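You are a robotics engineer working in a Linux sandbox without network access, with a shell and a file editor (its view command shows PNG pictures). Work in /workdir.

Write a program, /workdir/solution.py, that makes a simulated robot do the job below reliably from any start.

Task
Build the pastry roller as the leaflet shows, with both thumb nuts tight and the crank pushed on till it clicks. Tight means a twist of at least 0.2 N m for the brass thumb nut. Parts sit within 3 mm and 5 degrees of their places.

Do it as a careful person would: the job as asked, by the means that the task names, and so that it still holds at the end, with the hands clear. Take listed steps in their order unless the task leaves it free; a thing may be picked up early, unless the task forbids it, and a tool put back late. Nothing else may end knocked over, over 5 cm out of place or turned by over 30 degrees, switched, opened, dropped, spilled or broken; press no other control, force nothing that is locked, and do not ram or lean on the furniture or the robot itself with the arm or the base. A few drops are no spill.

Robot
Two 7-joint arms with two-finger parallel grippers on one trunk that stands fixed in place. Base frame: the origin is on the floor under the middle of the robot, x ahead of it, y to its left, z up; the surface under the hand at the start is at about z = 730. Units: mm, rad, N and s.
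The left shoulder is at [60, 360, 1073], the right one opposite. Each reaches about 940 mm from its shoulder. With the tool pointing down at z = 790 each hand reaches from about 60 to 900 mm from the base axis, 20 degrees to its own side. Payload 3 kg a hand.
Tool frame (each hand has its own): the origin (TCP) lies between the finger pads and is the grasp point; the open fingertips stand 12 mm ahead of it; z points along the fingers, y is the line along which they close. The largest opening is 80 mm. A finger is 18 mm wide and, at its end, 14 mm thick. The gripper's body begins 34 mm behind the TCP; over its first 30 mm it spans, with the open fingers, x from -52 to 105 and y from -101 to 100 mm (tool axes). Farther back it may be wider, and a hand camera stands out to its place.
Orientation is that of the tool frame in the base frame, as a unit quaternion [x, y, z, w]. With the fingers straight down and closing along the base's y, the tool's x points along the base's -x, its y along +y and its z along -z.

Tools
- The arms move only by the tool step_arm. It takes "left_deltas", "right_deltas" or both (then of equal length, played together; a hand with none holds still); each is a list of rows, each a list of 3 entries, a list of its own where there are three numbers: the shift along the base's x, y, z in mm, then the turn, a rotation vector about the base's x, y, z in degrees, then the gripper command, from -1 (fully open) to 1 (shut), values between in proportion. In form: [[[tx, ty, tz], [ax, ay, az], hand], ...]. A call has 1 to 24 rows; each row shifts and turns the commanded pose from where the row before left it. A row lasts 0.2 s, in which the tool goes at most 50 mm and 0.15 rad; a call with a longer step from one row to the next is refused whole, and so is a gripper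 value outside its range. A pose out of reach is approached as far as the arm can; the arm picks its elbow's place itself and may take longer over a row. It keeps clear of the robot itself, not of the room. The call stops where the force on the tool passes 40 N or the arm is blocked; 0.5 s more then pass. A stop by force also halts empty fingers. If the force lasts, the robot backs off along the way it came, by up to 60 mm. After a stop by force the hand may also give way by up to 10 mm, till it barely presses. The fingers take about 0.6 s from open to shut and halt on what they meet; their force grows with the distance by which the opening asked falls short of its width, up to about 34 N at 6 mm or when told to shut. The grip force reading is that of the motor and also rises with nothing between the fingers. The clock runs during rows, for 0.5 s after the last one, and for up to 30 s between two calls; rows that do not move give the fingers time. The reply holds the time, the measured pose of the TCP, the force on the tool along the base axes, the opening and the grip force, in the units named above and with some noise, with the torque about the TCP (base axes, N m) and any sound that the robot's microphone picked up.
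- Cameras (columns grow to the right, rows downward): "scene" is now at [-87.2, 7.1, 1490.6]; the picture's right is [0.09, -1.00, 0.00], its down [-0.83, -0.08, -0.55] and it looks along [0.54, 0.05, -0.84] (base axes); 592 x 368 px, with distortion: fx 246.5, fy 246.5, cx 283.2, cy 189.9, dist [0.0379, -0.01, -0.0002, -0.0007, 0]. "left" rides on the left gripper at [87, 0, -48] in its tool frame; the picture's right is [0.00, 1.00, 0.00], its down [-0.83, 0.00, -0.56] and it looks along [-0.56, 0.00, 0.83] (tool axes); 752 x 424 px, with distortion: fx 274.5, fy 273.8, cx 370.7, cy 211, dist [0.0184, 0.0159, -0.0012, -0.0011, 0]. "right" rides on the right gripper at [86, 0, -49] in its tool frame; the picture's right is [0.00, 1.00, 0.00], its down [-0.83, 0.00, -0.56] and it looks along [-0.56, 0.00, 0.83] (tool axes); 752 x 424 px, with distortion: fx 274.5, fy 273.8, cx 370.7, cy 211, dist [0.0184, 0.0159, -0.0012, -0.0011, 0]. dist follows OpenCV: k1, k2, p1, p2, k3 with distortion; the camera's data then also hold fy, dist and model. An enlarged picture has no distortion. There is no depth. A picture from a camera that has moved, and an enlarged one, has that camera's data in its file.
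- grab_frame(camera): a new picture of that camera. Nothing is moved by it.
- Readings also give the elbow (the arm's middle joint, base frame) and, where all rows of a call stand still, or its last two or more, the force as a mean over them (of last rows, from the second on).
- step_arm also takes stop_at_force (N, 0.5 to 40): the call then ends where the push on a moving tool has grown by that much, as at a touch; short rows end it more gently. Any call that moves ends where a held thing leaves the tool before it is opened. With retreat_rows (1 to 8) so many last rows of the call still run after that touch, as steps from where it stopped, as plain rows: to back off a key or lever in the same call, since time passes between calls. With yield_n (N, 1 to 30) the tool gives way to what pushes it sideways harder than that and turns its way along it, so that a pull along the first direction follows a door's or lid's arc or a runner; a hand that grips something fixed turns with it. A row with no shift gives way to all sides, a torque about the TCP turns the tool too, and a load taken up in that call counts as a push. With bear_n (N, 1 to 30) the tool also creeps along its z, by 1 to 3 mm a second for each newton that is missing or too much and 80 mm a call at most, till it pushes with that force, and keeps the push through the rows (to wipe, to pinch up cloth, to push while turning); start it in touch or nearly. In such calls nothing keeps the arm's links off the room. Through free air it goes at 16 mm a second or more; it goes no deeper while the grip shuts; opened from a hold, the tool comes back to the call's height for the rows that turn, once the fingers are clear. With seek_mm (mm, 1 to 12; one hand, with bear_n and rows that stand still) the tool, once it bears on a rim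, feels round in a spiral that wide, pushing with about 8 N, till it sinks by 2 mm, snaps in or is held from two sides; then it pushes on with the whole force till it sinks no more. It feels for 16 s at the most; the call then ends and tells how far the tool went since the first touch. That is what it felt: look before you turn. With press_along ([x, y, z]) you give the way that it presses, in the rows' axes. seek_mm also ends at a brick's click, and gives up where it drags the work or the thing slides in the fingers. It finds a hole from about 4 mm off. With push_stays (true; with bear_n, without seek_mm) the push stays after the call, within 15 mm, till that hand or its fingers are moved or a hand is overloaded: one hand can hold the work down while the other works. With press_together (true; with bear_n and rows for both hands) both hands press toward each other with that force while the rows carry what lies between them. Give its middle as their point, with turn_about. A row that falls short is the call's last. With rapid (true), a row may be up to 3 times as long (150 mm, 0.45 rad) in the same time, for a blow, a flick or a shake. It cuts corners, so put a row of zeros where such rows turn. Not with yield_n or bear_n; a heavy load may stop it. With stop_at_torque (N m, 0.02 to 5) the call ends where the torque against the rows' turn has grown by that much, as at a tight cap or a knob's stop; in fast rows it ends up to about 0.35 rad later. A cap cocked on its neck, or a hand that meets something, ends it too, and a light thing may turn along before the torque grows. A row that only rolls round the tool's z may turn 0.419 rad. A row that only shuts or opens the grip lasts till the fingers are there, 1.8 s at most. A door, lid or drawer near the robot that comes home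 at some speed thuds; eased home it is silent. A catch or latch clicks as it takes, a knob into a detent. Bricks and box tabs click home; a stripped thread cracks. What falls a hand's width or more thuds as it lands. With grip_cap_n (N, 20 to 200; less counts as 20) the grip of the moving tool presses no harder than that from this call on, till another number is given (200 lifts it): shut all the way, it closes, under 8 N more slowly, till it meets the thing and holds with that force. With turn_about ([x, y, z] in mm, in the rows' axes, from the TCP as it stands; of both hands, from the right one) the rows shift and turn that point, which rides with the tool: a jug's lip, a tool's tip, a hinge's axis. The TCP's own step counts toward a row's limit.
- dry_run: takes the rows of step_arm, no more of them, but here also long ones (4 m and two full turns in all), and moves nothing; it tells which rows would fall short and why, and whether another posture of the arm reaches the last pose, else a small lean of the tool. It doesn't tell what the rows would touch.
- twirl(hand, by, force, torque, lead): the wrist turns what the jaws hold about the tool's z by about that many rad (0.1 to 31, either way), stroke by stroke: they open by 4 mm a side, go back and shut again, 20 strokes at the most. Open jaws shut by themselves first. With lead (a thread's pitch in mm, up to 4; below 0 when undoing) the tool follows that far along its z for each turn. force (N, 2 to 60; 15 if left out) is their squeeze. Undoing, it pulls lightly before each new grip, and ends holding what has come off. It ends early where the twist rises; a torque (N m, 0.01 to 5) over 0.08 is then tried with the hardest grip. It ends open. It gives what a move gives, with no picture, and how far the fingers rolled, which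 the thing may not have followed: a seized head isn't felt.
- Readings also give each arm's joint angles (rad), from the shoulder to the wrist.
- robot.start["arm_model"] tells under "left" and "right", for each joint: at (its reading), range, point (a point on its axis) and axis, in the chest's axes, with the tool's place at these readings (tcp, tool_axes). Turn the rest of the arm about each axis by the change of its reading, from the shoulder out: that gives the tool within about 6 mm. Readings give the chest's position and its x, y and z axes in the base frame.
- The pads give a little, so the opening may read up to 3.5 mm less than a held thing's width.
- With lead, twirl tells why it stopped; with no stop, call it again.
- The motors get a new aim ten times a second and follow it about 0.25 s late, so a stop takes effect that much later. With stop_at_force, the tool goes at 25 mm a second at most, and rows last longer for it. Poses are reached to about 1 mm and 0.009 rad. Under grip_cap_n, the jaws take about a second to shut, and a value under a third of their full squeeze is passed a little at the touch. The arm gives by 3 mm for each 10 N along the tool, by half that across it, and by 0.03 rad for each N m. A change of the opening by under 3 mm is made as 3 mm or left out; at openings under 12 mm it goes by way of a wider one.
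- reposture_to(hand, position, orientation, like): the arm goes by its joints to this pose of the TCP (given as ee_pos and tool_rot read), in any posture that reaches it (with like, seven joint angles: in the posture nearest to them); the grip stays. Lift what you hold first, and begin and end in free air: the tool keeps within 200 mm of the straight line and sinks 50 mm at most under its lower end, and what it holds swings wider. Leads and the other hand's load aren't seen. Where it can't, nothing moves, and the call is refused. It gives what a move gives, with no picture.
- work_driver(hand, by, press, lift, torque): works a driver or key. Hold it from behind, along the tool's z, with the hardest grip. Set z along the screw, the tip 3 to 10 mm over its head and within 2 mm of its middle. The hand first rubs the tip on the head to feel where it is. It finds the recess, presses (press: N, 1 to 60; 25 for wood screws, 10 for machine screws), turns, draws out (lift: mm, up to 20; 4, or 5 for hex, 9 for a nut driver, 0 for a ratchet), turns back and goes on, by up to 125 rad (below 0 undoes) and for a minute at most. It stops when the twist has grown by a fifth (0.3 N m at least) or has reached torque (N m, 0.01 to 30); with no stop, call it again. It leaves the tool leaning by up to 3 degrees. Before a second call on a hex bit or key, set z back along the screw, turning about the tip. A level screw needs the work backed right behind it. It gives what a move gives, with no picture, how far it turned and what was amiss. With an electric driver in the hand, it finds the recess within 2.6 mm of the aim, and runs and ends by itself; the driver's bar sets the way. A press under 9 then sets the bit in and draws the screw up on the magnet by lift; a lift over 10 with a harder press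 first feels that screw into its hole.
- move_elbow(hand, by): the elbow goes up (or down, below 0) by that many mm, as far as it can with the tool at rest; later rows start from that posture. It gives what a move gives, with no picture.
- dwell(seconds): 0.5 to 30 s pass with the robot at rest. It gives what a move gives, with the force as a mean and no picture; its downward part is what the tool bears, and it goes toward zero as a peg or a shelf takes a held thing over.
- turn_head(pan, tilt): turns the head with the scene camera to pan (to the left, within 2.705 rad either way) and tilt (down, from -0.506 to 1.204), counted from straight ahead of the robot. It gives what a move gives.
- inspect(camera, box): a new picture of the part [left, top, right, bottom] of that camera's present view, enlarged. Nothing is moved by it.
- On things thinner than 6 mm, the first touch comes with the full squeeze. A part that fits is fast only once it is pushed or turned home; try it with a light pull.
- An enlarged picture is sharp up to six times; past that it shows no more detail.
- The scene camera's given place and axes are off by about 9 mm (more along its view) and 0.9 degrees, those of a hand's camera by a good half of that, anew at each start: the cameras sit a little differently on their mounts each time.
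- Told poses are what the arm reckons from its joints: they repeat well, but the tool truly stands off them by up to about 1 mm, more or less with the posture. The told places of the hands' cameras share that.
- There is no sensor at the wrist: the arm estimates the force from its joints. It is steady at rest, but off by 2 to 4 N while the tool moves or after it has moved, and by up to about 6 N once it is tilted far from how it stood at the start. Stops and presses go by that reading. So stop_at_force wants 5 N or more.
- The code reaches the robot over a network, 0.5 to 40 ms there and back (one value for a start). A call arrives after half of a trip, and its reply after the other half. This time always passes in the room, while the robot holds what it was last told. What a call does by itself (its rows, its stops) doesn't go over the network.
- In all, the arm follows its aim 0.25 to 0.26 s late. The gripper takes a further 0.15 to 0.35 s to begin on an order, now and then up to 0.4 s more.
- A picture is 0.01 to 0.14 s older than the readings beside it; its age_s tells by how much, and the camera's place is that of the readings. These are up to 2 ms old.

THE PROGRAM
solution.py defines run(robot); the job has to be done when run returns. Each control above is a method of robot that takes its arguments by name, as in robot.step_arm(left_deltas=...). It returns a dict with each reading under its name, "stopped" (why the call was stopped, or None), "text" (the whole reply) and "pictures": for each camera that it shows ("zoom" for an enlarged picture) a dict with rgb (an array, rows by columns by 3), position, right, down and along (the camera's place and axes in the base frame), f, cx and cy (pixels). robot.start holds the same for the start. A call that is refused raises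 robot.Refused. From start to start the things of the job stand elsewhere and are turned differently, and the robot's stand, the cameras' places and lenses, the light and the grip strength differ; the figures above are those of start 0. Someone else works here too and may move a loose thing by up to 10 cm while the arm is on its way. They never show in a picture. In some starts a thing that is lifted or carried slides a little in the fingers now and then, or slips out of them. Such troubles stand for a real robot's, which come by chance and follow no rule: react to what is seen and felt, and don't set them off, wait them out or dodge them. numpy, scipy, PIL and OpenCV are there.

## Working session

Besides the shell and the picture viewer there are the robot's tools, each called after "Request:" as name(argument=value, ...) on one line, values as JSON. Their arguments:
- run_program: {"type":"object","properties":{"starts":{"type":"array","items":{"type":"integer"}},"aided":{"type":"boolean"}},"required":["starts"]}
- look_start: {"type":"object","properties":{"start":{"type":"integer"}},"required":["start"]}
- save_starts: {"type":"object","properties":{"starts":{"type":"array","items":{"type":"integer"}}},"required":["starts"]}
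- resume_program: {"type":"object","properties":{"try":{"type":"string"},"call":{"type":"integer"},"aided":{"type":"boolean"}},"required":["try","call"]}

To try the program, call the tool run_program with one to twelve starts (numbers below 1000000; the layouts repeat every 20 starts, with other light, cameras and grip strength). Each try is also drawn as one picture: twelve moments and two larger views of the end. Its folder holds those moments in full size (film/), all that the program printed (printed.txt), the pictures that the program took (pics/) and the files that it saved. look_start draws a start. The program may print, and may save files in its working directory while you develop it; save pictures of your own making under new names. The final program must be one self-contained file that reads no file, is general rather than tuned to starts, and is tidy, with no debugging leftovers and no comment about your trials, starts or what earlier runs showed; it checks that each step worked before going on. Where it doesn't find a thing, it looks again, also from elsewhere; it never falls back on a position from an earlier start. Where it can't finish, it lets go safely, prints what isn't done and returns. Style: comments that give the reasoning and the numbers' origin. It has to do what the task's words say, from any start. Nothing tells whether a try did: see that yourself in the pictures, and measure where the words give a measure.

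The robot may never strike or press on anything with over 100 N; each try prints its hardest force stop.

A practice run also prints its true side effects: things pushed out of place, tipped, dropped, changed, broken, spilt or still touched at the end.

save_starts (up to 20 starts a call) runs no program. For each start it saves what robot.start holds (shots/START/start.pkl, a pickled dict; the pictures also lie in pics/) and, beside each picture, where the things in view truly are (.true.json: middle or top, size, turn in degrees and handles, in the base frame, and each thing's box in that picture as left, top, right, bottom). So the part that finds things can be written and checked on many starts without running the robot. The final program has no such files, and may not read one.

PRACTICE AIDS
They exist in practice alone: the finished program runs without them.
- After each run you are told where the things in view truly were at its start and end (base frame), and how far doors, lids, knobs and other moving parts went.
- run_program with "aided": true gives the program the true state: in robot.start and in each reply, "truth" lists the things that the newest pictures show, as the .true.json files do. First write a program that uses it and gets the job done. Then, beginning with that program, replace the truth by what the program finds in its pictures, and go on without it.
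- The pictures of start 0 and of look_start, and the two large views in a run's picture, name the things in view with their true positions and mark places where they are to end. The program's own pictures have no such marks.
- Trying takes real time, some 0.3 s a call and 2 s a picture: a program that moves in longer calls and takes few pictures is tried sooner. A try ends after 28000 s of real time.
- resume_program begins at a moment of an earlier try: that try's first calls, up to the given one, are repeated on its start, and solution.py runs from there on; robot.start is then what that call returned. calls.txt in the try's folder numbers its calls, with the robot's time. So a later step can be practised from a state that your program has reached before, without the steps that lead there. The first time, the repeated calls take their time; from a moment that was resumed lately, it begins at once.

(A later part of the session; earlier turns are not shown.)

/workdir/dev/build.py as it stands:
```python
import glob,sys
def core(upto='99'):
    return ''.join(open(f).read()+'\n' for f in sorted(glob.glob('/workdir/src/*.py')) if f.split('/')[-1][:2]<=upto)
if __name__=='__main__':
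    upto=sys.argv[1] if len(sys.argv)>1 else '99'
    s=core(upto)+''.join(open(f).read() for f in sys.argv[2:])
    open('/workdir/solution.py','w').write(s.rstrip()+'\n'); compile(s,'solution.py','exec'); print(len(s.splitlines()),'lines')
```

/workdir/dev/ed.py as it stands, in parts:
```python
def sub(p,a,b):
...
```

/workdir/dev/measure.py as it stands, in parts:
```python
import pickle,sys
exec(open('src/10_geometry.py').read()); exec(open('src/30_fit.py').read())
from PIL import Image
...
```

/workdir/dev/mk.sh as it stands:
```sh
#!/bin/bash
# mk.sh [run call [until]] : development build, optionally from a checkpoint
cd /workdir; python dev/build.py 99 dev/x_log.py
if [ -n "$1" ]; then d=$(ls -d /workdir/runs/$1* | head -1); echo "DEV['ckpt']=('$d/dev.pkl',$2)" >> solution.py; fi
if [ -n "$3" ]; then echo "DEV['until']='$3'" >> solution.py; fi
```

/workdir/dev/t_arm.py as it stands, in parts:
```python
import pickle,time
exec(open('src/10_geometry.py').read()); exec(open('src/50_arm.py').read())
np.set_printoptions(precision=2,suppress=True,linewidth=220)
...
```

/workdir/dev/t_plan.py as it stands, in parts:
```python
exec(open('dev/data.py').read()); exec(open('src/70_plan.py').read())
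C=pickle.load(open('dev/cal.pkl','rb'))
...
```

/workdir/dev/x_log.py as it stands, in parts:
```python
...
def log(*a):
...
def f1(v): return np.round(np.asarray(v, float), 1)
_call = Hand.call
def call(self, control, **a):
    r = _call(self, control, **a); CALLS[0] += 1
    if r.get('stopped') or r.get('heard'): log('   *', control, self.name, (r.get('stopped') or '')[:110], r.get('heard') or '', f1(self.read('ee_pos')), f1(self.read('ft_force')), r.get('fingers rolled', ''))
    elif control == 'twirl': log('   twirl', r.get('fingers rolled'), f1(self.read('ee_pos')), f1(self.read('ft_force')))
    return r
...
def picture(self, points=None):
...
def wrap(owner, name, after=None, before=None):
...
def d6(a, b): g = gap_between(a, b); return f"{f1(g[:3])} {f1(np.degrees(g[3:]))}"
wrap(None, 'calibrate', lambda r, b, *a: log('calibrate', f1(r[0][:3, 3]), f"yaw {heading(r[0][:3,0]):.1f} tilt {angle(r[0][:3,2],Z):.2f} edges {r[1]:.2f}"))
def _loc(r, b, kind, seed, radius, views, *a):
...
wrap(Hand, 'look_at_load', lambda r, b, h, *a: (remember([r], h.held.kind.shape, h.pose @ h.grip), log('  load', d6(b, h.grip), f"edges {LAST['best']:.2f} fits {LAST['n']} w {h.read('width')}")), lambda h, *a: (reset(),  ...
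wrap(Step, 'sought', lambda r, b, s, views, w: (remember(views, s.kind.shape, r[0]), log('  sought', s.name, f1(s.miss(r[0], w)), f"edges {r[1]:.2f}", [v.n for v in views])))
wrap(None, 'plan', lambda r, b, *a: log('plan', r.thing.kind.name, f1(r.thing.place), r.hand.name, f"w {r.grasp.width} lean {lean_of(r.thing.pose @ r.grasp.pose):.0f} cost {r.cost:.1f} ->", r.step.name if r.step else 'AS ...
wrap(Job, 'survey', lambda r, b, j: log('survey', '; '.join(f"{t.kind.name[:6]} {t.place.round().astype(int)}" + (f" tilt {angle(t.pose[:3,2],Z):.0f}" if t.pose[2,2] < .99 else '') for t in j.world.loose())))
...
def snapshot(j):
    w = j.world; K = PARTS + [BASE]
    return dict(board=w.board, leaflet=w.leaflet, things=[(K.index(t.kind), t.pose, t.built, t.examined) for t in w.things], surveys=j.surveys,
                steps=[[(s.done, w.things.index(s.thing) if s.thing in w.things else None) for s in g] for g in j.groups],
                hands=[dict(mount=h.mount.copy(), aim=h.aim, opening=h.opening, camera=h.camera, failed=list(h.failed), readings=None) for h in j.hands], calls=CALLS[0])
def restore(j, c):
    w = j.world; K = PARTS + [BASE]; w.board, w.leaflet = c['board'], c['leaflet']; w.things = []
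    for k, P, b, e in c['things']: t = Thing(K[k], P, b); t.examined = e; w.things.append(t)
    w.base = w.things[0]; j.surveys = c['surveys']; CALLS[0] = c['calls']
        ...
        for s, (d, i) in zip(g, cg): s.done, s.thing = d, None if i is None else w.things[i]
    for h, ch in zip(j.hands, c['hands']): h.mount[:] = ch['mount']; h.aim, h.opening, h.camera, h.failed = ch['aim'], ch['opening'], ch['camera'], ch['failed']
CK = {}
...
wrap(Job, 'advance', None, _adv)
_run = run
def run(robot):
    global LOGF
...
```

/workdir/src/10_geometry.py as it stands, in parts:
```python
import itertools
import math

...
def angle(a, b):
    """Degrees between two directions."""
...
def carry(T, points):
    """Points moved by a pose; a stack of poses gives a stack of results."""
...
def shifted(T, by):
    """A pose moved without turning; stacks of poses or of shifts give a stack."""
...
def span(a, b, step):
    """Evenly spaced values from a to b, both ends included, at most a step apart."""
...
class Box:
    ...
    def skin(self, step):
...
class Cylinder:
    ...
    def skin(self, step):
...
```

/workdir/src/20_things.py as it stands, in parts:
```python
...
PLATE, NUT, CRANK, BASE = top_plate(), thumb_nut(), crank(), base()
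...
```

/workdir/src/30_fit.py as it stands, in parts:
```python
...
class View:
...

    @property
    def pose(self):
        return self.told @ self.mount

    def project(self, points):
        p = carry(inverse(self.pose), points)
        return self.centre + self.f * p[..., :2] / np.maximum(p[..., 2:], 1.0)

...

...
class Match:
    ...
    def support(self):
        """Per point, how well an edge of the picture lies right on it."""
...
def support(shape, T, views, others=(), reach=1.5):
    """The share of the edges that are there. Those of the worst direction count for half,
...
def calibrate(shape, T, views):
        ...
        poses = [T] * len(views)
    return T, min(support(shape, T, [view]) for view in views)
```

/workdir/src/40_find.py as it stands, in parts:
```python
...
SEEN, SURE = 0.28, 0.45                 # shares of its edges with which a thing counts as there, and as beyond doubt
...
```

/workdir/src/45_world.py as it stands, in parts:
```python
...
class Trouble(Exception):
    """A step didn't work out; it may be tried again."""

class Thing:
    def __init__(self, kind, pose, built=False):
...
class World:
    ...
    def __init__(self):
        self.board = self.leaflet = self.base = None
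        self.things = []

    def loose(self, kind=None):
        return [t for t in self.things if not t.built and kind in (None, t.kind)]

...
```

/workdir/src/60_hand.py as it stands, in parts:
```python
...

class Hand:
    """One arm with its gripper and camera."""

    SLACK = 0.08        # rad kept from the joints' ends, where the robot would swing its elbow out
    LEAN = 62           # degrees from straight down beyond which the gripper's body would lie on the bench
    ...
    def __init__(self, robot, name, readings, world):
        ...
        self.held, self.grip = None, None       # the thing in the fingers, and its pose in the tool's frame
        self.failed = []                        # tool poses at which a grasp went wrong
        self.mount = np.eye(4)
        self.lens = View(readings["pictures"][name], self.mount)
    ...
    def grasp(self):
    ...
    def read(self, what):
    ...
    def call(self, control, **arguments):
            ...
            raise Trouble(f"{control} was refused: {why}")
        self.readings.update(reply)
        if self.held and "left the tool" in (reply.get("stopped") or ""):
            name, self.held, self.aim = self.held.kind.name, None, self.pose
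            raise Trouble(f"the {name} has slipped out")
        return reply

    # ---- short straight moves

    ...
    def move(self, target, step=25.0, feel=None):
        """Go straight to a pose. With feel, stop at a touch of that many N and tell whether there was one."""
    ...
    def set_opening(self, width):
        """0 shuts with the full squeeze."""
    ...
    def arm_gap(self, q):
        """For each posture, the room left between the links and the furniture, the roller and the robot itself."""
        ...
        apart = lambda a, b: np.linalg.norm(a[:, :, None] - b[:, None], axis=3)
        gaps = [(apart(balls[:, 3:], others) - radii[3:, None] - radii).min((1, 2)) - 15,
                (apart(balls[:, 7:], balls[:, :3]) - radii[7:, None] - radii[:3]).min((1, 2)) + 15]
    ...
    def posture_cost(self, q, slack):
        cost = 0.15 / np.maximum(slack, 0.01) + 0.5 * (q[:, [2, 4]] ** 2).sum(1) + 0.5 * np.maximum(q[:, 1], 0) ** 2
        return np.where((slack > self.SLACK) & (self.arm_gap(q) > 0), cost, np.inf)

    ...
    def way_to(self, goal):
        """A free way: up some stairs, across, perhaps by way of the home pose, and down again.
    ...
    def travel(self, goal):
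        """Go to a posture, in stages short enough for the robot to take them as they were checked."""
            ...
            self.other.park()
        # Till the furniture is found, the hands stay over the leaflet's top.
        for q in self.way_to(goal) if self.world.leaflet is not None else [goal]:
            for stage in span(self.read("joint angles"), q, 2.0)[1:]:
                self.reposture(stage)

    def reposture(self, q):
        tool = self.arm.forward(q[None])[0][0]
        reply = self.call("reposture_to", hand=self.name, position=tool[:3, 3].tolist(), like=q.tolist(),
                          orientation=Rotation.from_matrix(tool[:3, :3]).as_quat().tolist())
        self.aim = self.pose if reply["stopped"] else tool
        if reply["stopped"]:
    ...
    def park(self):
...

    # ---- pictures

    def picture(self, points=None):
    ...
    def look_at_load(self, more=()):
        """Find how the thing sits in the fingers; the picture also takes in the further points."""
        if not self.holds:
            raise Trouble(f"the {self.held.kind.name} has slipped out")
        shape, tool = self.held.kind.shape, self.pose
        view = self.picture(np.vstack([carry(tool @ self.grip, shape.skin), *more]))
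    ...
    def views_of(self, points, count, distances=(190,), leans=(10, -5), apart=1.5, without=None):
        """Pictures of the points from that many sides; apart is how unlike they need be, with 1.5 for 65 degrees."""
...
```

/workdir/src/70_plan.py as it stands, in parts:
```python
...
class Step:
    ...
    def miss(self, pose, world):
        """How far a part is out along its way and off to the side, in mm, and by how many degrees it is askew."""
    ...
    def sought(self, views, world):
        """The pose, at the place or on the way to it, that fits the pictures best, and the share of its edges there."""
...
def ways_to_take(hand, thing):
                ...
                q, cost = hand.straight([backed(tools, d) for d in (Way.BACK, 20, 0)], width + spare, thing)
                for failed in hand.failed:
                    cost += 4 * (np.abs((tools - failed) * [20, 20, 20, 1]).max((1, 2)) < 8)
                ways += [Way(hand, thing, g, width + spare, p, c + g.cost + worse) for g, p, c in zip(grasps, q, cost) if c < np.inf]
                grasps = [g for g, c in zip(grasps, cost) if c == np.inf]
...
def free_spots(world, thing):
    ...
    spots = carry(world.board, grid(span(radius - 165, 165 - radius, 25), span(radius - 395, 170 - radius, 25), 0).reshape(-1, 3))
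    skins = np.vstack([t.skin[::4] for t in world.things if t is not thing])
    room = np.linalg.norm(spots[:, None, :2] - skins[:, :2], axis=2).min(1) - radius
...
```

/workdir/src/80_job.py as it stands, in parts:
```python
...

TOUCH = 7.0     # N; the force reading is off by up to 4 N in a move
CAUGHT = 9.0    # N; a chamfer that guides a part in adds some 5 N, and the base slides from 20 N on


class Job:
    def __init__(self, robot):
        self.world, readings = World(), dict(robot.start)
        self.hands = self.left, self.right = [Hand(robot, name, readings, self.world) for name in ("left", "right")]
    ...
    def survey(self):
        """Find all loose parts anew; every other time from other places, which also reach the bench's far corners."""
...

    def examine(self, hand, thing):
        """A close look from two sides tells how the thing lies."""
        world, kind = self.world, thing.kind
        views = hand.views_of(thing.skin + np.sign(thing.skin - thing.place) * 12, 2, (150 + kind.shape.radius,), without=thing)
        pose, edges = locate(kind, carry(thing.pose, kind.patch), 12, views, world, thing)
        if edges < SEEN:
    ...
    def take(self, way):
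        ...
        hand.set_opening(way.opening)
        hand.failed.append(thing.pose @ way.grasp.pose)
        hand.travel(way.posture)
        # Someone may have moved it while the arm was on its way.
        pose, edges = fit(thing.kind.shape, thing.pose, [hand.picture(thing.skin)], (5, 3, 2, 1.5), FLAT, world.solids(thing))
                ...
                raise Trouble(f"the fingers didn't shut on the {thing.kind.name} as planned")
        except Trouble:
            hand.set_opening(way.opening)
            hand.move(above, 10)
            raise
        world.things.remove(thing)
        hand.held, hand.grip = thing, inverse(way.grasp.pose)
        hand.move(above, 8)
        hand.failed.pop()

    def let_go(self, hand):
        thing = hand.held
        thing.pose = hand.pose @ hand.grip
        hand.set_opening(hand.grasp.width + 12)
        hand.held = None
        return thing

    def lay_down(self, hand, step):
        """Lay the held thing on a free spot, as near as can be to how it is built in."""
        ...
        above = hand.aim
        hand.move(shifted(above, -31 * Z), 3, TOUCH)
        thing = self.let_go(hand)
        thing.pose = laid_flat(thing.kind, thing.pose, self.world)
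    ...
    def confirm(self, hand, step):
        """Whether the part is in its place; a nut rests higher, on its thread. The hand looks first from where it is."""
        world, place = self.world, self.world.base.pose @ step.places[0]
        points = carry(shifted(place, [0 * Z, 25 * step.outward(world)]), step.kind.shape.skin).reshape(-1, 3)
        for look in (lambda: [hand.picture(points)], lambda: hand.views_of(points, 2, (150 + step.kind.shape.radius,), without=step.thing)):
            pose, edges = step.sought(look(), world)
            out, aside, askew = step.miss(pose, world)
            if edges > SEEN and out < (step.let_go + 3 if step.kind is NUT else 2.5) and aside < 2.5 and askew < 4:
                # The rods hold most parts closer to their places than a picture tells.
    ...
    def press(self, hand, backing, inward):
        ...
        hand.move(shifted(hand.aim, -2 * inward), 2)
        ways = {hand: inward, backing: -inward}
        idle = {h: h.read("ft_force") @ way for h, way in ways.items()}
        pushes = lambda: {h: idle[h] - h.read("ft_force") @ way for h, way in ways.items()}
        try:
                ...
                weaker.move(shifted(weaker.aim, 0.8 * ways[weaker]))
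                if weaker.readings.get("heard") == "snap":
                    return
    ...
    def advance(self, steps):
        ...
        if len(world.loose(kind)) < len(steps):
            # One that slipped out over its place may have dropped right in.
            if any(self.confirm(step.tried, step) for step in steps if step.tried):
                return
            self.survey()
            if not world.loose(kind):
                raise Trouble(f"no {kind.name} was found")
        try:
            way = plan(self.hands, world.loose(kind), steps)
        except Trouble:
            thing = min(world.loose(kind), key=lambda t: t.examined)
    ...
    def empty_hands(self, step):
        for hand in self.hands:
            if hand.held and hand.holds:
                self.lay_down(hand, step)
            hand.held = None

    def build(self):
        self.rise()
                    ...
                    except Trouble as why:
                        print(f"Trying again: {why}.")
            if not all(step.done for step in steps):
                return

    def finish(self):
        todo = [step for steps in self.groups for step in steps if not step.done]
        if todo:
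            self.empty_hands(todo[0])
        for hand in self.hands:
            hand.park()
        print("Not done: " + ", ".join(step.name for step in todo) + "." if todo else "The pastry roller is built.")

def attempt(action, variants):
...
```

View /tmp/a.png

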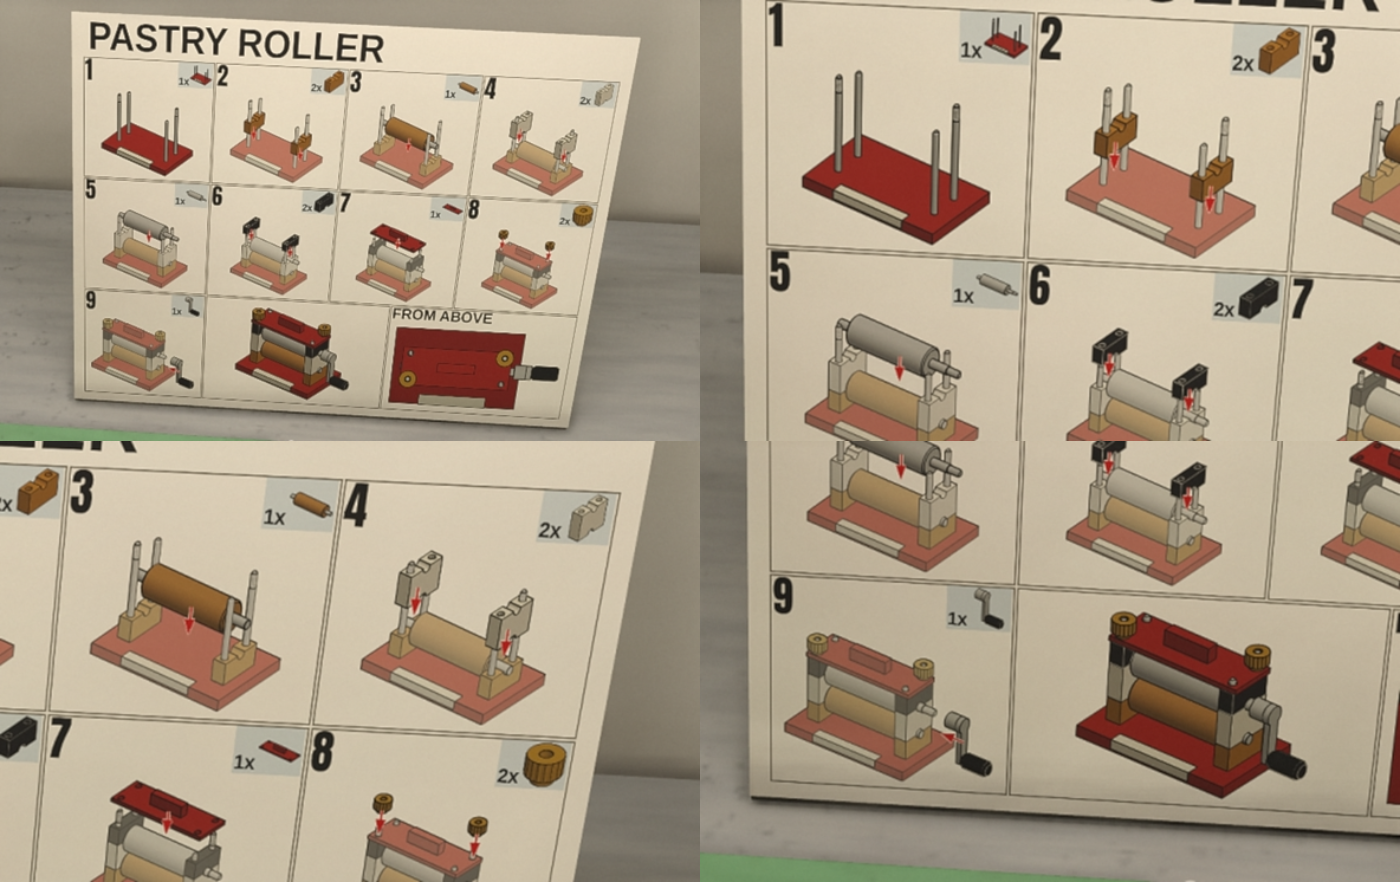

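```bash
cd /workdir && export OMP_NUM_THREADS=1 && python - <<'E'
exec(open('dev/ed.py').read())
sub('30_fit.py','''    return T, min(support(shape, T, [view]) for view in views)''','''    return T, np.quantile([support(shape, T, [view]) for view in views], 0.2)''')
sub('45_world.py','''class Thing:''','''class Slip(Trouble):
    """A thing has left the fingers."""


class Thing:''')
sub('45_world.py','''        self.things = []

    def loose''','''        self.things = []
        self.taken_spots = []       # where something unseen was in the way of a thing being laid down

    def loose''')
sub('60_hand.py','''        self.failed = []                        # tool poses at which a grasp went wrong
''','''        self.shunned = []                       # postures in which, or on the way to which, something went wrong
        self.clicked = False
''')
sub('60_hand.py','''        self.readings.update(reply)
        if self.held and "left the tool" in (reply.get("stopped") or ""):
            name, self.held, self.aim = self.held.kind.name, None, self.pose
            raise Trouble(f"the {name} has slipped out")
        return reply
''','''        self.readings.update(reply)
        self.clicked |= "snap" in (reply.get("heard") or "")
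        if self.held and ("left the tool" in (reply.get("stopped") or "") or self.read("width") < 3):
            name, self.held, self.aim = self.held.kind.name, None, self.pose
            raise Slip(f"the {name} has slipped out")
        return reply
''')
sub('60_hand.py','''    @property
    def holds(self):
        """No part is thinner than 7 mm where it is taken."""
        return self.opening == 0 and self.read("width") > 3

''','')
sub('60_hand.py','''        if not self.holds:
            raise Trouble(f"the {self.held.kind.name} has slipped out")
''','')
sub('60_hand.py','''radii).min((1, 2)) - 15,''','''radii).min((1, 2)) - 35,''')
sub('60_hand.py','''        return np.where((slack > self.SLACK) & (self.arm_gap(q) > 0), cost, np.inf)''','''        for shunned in self.shunned:
            cost += 4 * np.exp(-((q - shunned) ** 2).sum(1) / 0.4 ** 2)
        room = self.arm_gap(q)
        return np.where((slack > self.SLACK) & (room > 0), cost + np.clip(1 - room / 30, 0, 1), np.inf)''')
sub('60_hand.py','''        # Till the furniture is found, the hands stay over the leaflet's top.
        for q in self.way_to(goal) if self.world.leaflet is not None else [goal]:
            for stage in span(self.read("joint angles"), q, 2.0)[1:]:
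                self.reposture(stage)
''','''        try:
            # Till the furniture is found, the hands stay over the leaflet's top.
            for q in self.way_to(goal) if self.world.leaflet is not None else [goal]:
                for stage in span(self.read("joint angles"), q, 2.0)[1:]:
                    self.reposture(stage)
        except Trouble as why:
            if not isinstance(why, Slip):
                self.shunned.append(goal)
            raise
''')
sub('60_hand.py','''    # ---- pictures
''','''    def get_clear(self):
        """Go home; where there is no way, rise a little, feeling for what may be in the way, and try again."""
        for _ in range(4):
            with contextlib.suppress(Trouble):
                return self.park()
            with contextlib.suppress(Trouble):
                self.move(shifted(self.aim, 30 * Z), 5, CAUGHT)

    # ---- pictures
''')
sub('60_hand.py','''

class Hand:
''','''
TOUCH = 7.0     # N; the force reading is off by up to 4 N in a move
CAUGHT = 9.0    # N; a chamfer that guides a part in adds some 5 N, and the base slides from 20 N on


class Hand:
''')
sub('10_geometry.py','import itertools\n','import contextlib\nimport itertools\n')
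sub('70_plan.py','''                for failed in hand.failed:
                    cost += 4 * (np.abs((tools - failed) * [20, 20, 20, 1]).max((1, 2)) < 8)
''','')
sub('70_plan.py','''    skins = np.vstack([t.skin[::4] for t in world.things if t is not thing])''','''    skins = np.vstack([t.skin[::4] for t in world.things if t is not thing] + world.taken_spots)''')
sub('80_job.py','''TOUCH = 7.0     # N; the force reading is off by up to 4 N in a move
CAUGHT = 9.0    # N; a chamfer that guides a part in adds some 5 N, and the base slides from 20 N on

''','')
sub('80_job.py','''        """A close look from two sides tells how the thing lies."""
        world, kind = self.world, thing.kind
        views = hand.views_of(thing.skin + np.sign(thing.skin - thing.place) * 12, 2, (150 + kind.shape.radius,), without=thing)
''','''        """A close look from two sides tells how the thing lies."""
        world, kind = self.world, thing.kind
        views = self.close_views(hand, thing.skin + np.sign(thing.skin - thing.place) * 12, thing.kind, thing)
''')
sub('80_job.py','''    def examine(self, hand, thing):''','''    def close_views(self, hand, points, kind, thing):
        """Two pictures, by this hand if it can get there, as the other one sees things some 2 mm off."""
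        distance = 150 + kind.shape.radius
        return attempt(lambda looking, *how: looking.views_of(points, 2, *how, without=thing),
                       [(hand, (distance,)), (hand.other, (distance,)), (hand, (distance + 80,), (34, 10, -5, -20))])

    def examine(self, hand, thing):''')
sub('80_job.py','''        hand.failed.append(thing.pose @ way.grasp.pose)
        hand.travel(way.posture)
''','''        hand.travel(way.posture)
''')
sub('80_job.py','''        except Trouble:
            hand.set_opening(way.opening)
            hand.move(above, 10)''','''        except Trouble:
            hand.shunned.append(way.posture)
            hand.set_opening(way.opening)
            hand.move(above, 10)''')
sub('80_job.py','''        hand.move(above, 8)
        hand.failed.pop()
''','''        hand.move(above, 8)
''')
sub('80_job.py','''        thing = hand.held
        thing.pose = hand.pose @ hand.grip
        hand.set_opening(hand.grasp.width + 12)
        hand.held = None
        return thing
''','''        thing, hand.held = hand.held, None
        thing.pose = hand.pose @ hand.grip
        hand.set_opening(hand.grasp.width + 12)
        return thing
''')
sub('80_job.py','''        hand.move(shifted(above, -31 * Z), 3, TOUCH)
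''','''        if hand.move(shifted(above, -31 * Z), 3, TOUCH) and (above - hand.pose)[2, 3] < 18:
            self.world.taken_spots.append(carry(pose, hand.held.kind.shape.skin))
            hand.move(above, 10)
            raise Trouble(f"something lies where the {hand.held.kind.name} was to be laid")
''')
sub('80_job.py','''        for look in (lambda: [hand.picture(points)], lambda: hand.views_of(points, 2, (150 + step.kind.shape.radius,), without=step.thing)):
            pose, edges = step.sought(look(), world)
            out, aside, askew = step.miss(pose, world)
            if edges > SEEN and out''','''        for near in (True, False)[np.linalg.norm((hand.pose - place)[:3, 3]) > 170:]:
            pose, edges = step.sought([hand.picture(points)] if near else self.close_views(hand, points, step.kind, None), world)
            out, aside, askew = step.miss(pose, world)
            # Its neighbours' edges alone answer for up to a third of its own.
            if edges > (SURE if near else 0.36) and out''')
sub('80_job.py','''The hand looks first from where it is."""''','''A hand close by looks first from there."""''')
sub('80_job.py','''            # One that slipped out over its place may have dropped right in.
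            if any(self.confirm(step.tried, step) for step in steps if step.tried):
                return
            self.survey()
            if not world.loose(kind):''','''            self.survey()
        if len(world.loose(kind)) < len(steps):
            # One that slipped out over its place may have dropped right in.
            if any(self.confirm(step.tried, step) for step in steps if step.tried):
                return
            if not world.loose(kind):''')
sub('80_job.py','''            if hand.held and hand.holds:
                self.lay_down(hand, step)
            hand.held = None
''','''            if hand.held:
                self.lay_down(hand, step)
''')
sub('80_job.py','''                        print(f"Trying again: {why}.")
            if not all''','''                        print(f"Trying again: {why}.")
                        self.get_clear()
            if not all''')
sub('80_job.py','''    def build(self):''','''    def get_clear(self):
        for hand in self.hands:
            hand.get_clear()

    def build(self):''')
sub('80_job.py','''        if todo:
            self.empty_hands(todo[0])
        for hand in self.hands:
            hand.park()
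''','''        for _ in range(3 * bool(todo)):
            with contextlib.suppress(Trouble):
                self.empty_hands(todo[0])
        self.get_clear()
''')
sub('80_job.py','''        ways = {hand: inward, backing: -inward}
''','''        ways = {hand: inward, backing: -inward}
        hand.clicked = backing.clicked = False
''')
sub('80_job.py','''> 33:
''','''> 36:
''')
sub('80_job.py','''                if weaker.readings.get("heard") == "snap":''','''                if weaker.clicked:''')
s=open('dev/x_log.py').read()
s=s.replace("failed=list(h.failed), readings=None","failed=list(h.shunned), q=h.read('joint angles')").replace("h.camera, h.failed = ","h.camera, h.shunned = ")
s=s.replace("    r = _call(self, control, **a); CALLS[0] += 1\n","""    F = self.read('ft_force'); held = self.held; at = self.pose
    try: r = _call(self, control, **a)
    except Slip: CALLS[0] += 1; log('   * SLIP', control, self.name, held.kind.name, 'from', f1(at[:3, 3]), 'at', f1(self.read('ee_pos')), 'w', self.read('width')); raise
    except Trouble: log('   * REFUSED', self.name, np.round(self.read('joint angles'), 2).tolist(), np.round(a.get('like', 0), 2).tolist()); raise
    CALLS[0] += 1
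    if r.get('heard') == 'snap': log('   * before snap', f1(F))
""")
s=s.replace('''f"edges {r[1]:.2f}", [v.n for v in views])))
wrap(None, 'plan\'''','''f"edges {r[1]:.2f}", [v.n for v in views], f"hangs {angle(r[0][:3,0],-Z):.1f}" if s.kind is CRANK else '')))
wrap(None, 'plan\'''')
s=s.replace("_run = run\n","""_finish = Job.finish
def finish(j):
    s = j.groups[-1][0]
    if s.done:
        for k in range(3):
            s.sought([j.right.picture(s.thing.skin)], j.world); j.right.call('dwell', seconds=2.3)
    _finish(j)
Job.finish = finish
_run = run
""")
open('dev/x_log.py','w').write(s)
E
grep -n "hangs" dev/x_log.py | wc -l; grep -n "holds\|failed" src/*.py dev/t_plan.py; timeout 560 python dev/t_plan.py 0 1 2 3 4 5 6 7 8 9 > /tmp/o1 & timeout 560 python dev/t_plan.py 10 11 12 13 14 15 16 17 18 19 > /tmp/o2; wait; cat /tmp/o1 /tmp/o2
```

```text
1
0 bronz:r18/0>0(3) bronz:r58/10>10(4) woode:l40/0>0(3) white:r18/0>0(1) white:l18/0>0(1) steel:l40/0>0(2) black:l18/0>0(1) black:r58/0>0(2) top p:r13/10>10(2) thumb:l26/0>0(1) thumb:r26/0>0(2) ASIDE crank:l7/0 [ 462. -223.] up0 crank:r22/15>15(4) 28s
1 bronz:l18/0>0(1) bronz:r58/10>10(3) woode:l40/10>10(3) white:l18/0>0(1) white:r18/2>10(1) steel:l40/0>0(2) black:l18/0>0(1) black:r18/0>0(1) top p:r13/0>0(1) thumb:r26/0>0(1) thumb:l26/4>0(2) crank:r22/15>15(4) 21s
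2 bronz:r18/0>0(1) bronz:l18/9>10(2) woode:l40/10>10(3) white:r18/0>0(1) white:l18/1>0(1) steel:l40/0>0(2) black:r18/0>0(2) black:l18/10>10(3) top p:r13/0>0(2) thumb:l26/0>0(1) thumb:r26/10>10(2) crank:r22/15>15(4) 37s
3 bronz:r18/0>0(2) bronz:r58/0>0(3) woode:l40/6>0(3) white:l18/2>10(1) white:r58/0>0(2) steel:l40/0>0(2) black:l18/0>0(1) black:r18/10>10(2) top p:r13/10>10(2) thumb:r26/0>0(1) thumb:r26/0>0(1) crank:r22/10>20(5) 21s
4 bronz:r18/0>0(1) bronz:r18/14>0(2) woode:l40/0>0(3) white:r18/0>0(2) white:l18/10>10(2) steel:l40/0>0(2) black:r18/0>0(1) black:l18/0>0(1) top p:r13/0>0(1) thumb:l26/10>10(2) thumb:r26/30>30(7) ASIDE crank:l7/12 [ 385. -275.] up0 crank:r22/15>15(5) 30s
5 bronz:l18/0>0(1) bronz:l58/10>10(3) woode:l40/0>0(3) white:r18/0>0(1) white:r18/10>10(2) steel:l40/0>0(2) black:r18/0>0(1) black:r18/3>10(2) top p:r13/2>0(1) thumb:l26/0>0(2) thumb:r26/0>0(2) crank:r22/15>15(4) 19s
6 bronz:r18/11>0(2) bronz:l58/10>10(3) woode:l40/0>0(3) white:r18/0>0(1) white:r18/2>10(1) steel:l40/0>0(2) black:l18/0>0(1) black:r18/10>10(2) top p:r13/0>0(1) thumb:r26/0>0(1) thumb:r26/10>10(3) ASIDE crank:l7/10 [ 387. -273.] up10 crank:r22/15>15(5) 31s
7 bronz:r18/0>0(1) bronz:r18/0>0(2) woode:l40/0>0(3) white:r18/0>0(1) white:l18/0>0(1) steel:l40/0>0(2) black:r58/20>20(5) black:r18/30>30(5) top p:r13/0>0(1) thumb:l26/0>0(2) thumb:l26/0>0(2) ASIDE crank:r7/20 [ 469. -325.] up0 crank:r22/15>18(4) 33s
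8 bronz:r18/8>10(2) bronz:r58/10>10(5) woode:l40/0>0(3) white:r18/0>0(1) white:r18/10>10(1) steel:l40/0>0(2) black:l18/0>0(1) black:r58/0>0(3) top p:r13/0>0(1) thumb:r26/0>0(1) thumb:l26/0>0(2) crank:r22/15>15(5) 24s
9 bronz:r18/0>0(1) bronz:r18/14>20(3) woode:l40/10>10(3) white:r18/0>0(1) white:r18/0>0(3) steel:l40/0>0(2) black:r18/17>20(3) black:r18/20>20(6) top p:l13/20>20(4) thumb:r26/0>0(2) ASIDE thumb:r26/30 [ 493. -145.] up100 thumb:l26/60>30(13) crank:r22/15>15(3) 17s
10 bronz:r18/0>0(1) bronz:l18/0>0(1) woode:l40/0>0(3) white:r18/0>0(1) white:l18/0>0(1) steel:l40/0>0(2) black:r18/0>0(1) black:r58/10>10(3) top p:r13/0>0(1) thumb:l26/0>0(2) ASIDE thumb:l20/0 [ 495. -154.] up90 ASIDE thumb:r26/50 [ 495. -154.] up10 thumb:r26/0>0(1) crank:r22/15>15(4) 25s
11 bronz:r58/0>0(3) bronz:l58/0>0(5) woode:l40/10>10(3) white:r18/0>0(1) white:r18/0>0(1) steel:l40/0>0(2) black:r18/0>0(1) black:l18/2>10(2) top p:l13/0>0(1) thumb:r26/0>0(2) thumb:r26/0>0(2) crank:r22/15>15(4) 17s
12 bronz:r18/0>0(1) bronz:l58/0>0(2) woode:l40/0>0(3) white:l18/0>0(1) white:r18/0>0(2) steel:l40/0>0(2) black:l18/0>0(1) ASIDE black:l58/30 [ 501. -180.] up10 black:r18/0>0(1) top p:r13/0>0(2) thumb:r26/0>0(2) thumb:l26/10>10(3) ASIDE crank:l7/0 [ 468. -225.] up0 crank:r22/15>15(4) 24s
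13 bronz:r18/10>10(2) bronz:r18/10>10(2) woode:l40/0>0(3) white:l18/0>0(1) white:r18/0>0(2) steel:l40/0>0(2) black:r18/0>0(1) black:r18/7>10(2) top p:r13/0>0(1) thumb:r26/0>0(1) thumb:r26/0>0(1) crank:r22/15>15(4) 26s
14 bronz:l18/0>0(1) bronz:r18/10>10(2) woode:l40/8>0(3) white:r18/0>0(1) white:l18/8>20(3) steel:l40/0>0(2) black:l18/10>10(2) black:r58/0>0(4) top p:r13/0>0(1) thumb:r26/0>0(2) thumb:r26/0>0(2) ASIDE crank:r22/10 [ 470. -318.] up10 crank:r22/15>18(4) 23s
15 bronz:l58/0>0(2) bronz:r18/0>0(3) woode:l40/0>0(3) white:r18/0>0(1) white:l18/10>10(2) steel:l40/0>0(2) black:r18/0>0(1) black:l18/2>0(1) top p:r13/0>0(1) thumb:r26/0>0(1) thumb:l26/10>10(2) crank:r22/15>15(4) 36s
16 bronz:r18/0>0(1) bronz:l18/0>0(1) woode:l40/0>0(3) white:r18/9>0(3) white:l58/16>20(5) steel:l40/0>0(2) black:l58/0>0(3) black:r18/20>20(3) top p:r13/0>0(1) thumb:r26/0>0(1) thumb:l26/0>0(2) crank:r22/15>15(5) 21s
17 bronz:r18/10>10(2) ASIDE bronz:r18/40 [ 447. -345.] up10 bronz:r18/0>0(1) woode:l40/0>0(3) white:r18/8>10(2) white:l58/7>10(2) steel:l40/0>0(2) black:r18/0>0(1) black:r18/20>20(4) top p:r13/10>10(2) thumb:r26/0>0(2) thumb:l26/0>0(2) ASIDE crank:r7/20 [ 463. -339.] up0 crank:r22/15>18(4) 31s
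18 bronz:r18/0>0(1) bronz:r18/3>10(1) woode:l40/0>0(3) white:r18/0>0(1) white:l18/10>10(2) steel:l40/0>0(2) black:r18/0>0(1) black:l18/10>10(2) top p:r13/10>10(2) thumb:r26/0>0(2) ASIDE thumb:r26/30 [ 490. -165.] up10 thumb:r26/0>0(1) crank:r22/15>15(5) 21s
19 bronz:r18/0>0(1) ASIDE bronz:r58/10 [456. -13.] up90 ASIDE bronz:r58/20 [456. -13.] up10 bronz:l18/0>0(1) woode:l40/10>10(3) white:r18/0>0(1) white:l18/13>0(2) steel:l40/0>0(2) black:r18/0>0(1) black:r18/0>0(2) !!no hand can get at the top plate 12s
```

```bash
cd /workdir && bash dev/mk.sh && python -m pyflakes solution.py 2>&1 | head
```

```text
1911 lines
python3.13: No module named pyflakes
```

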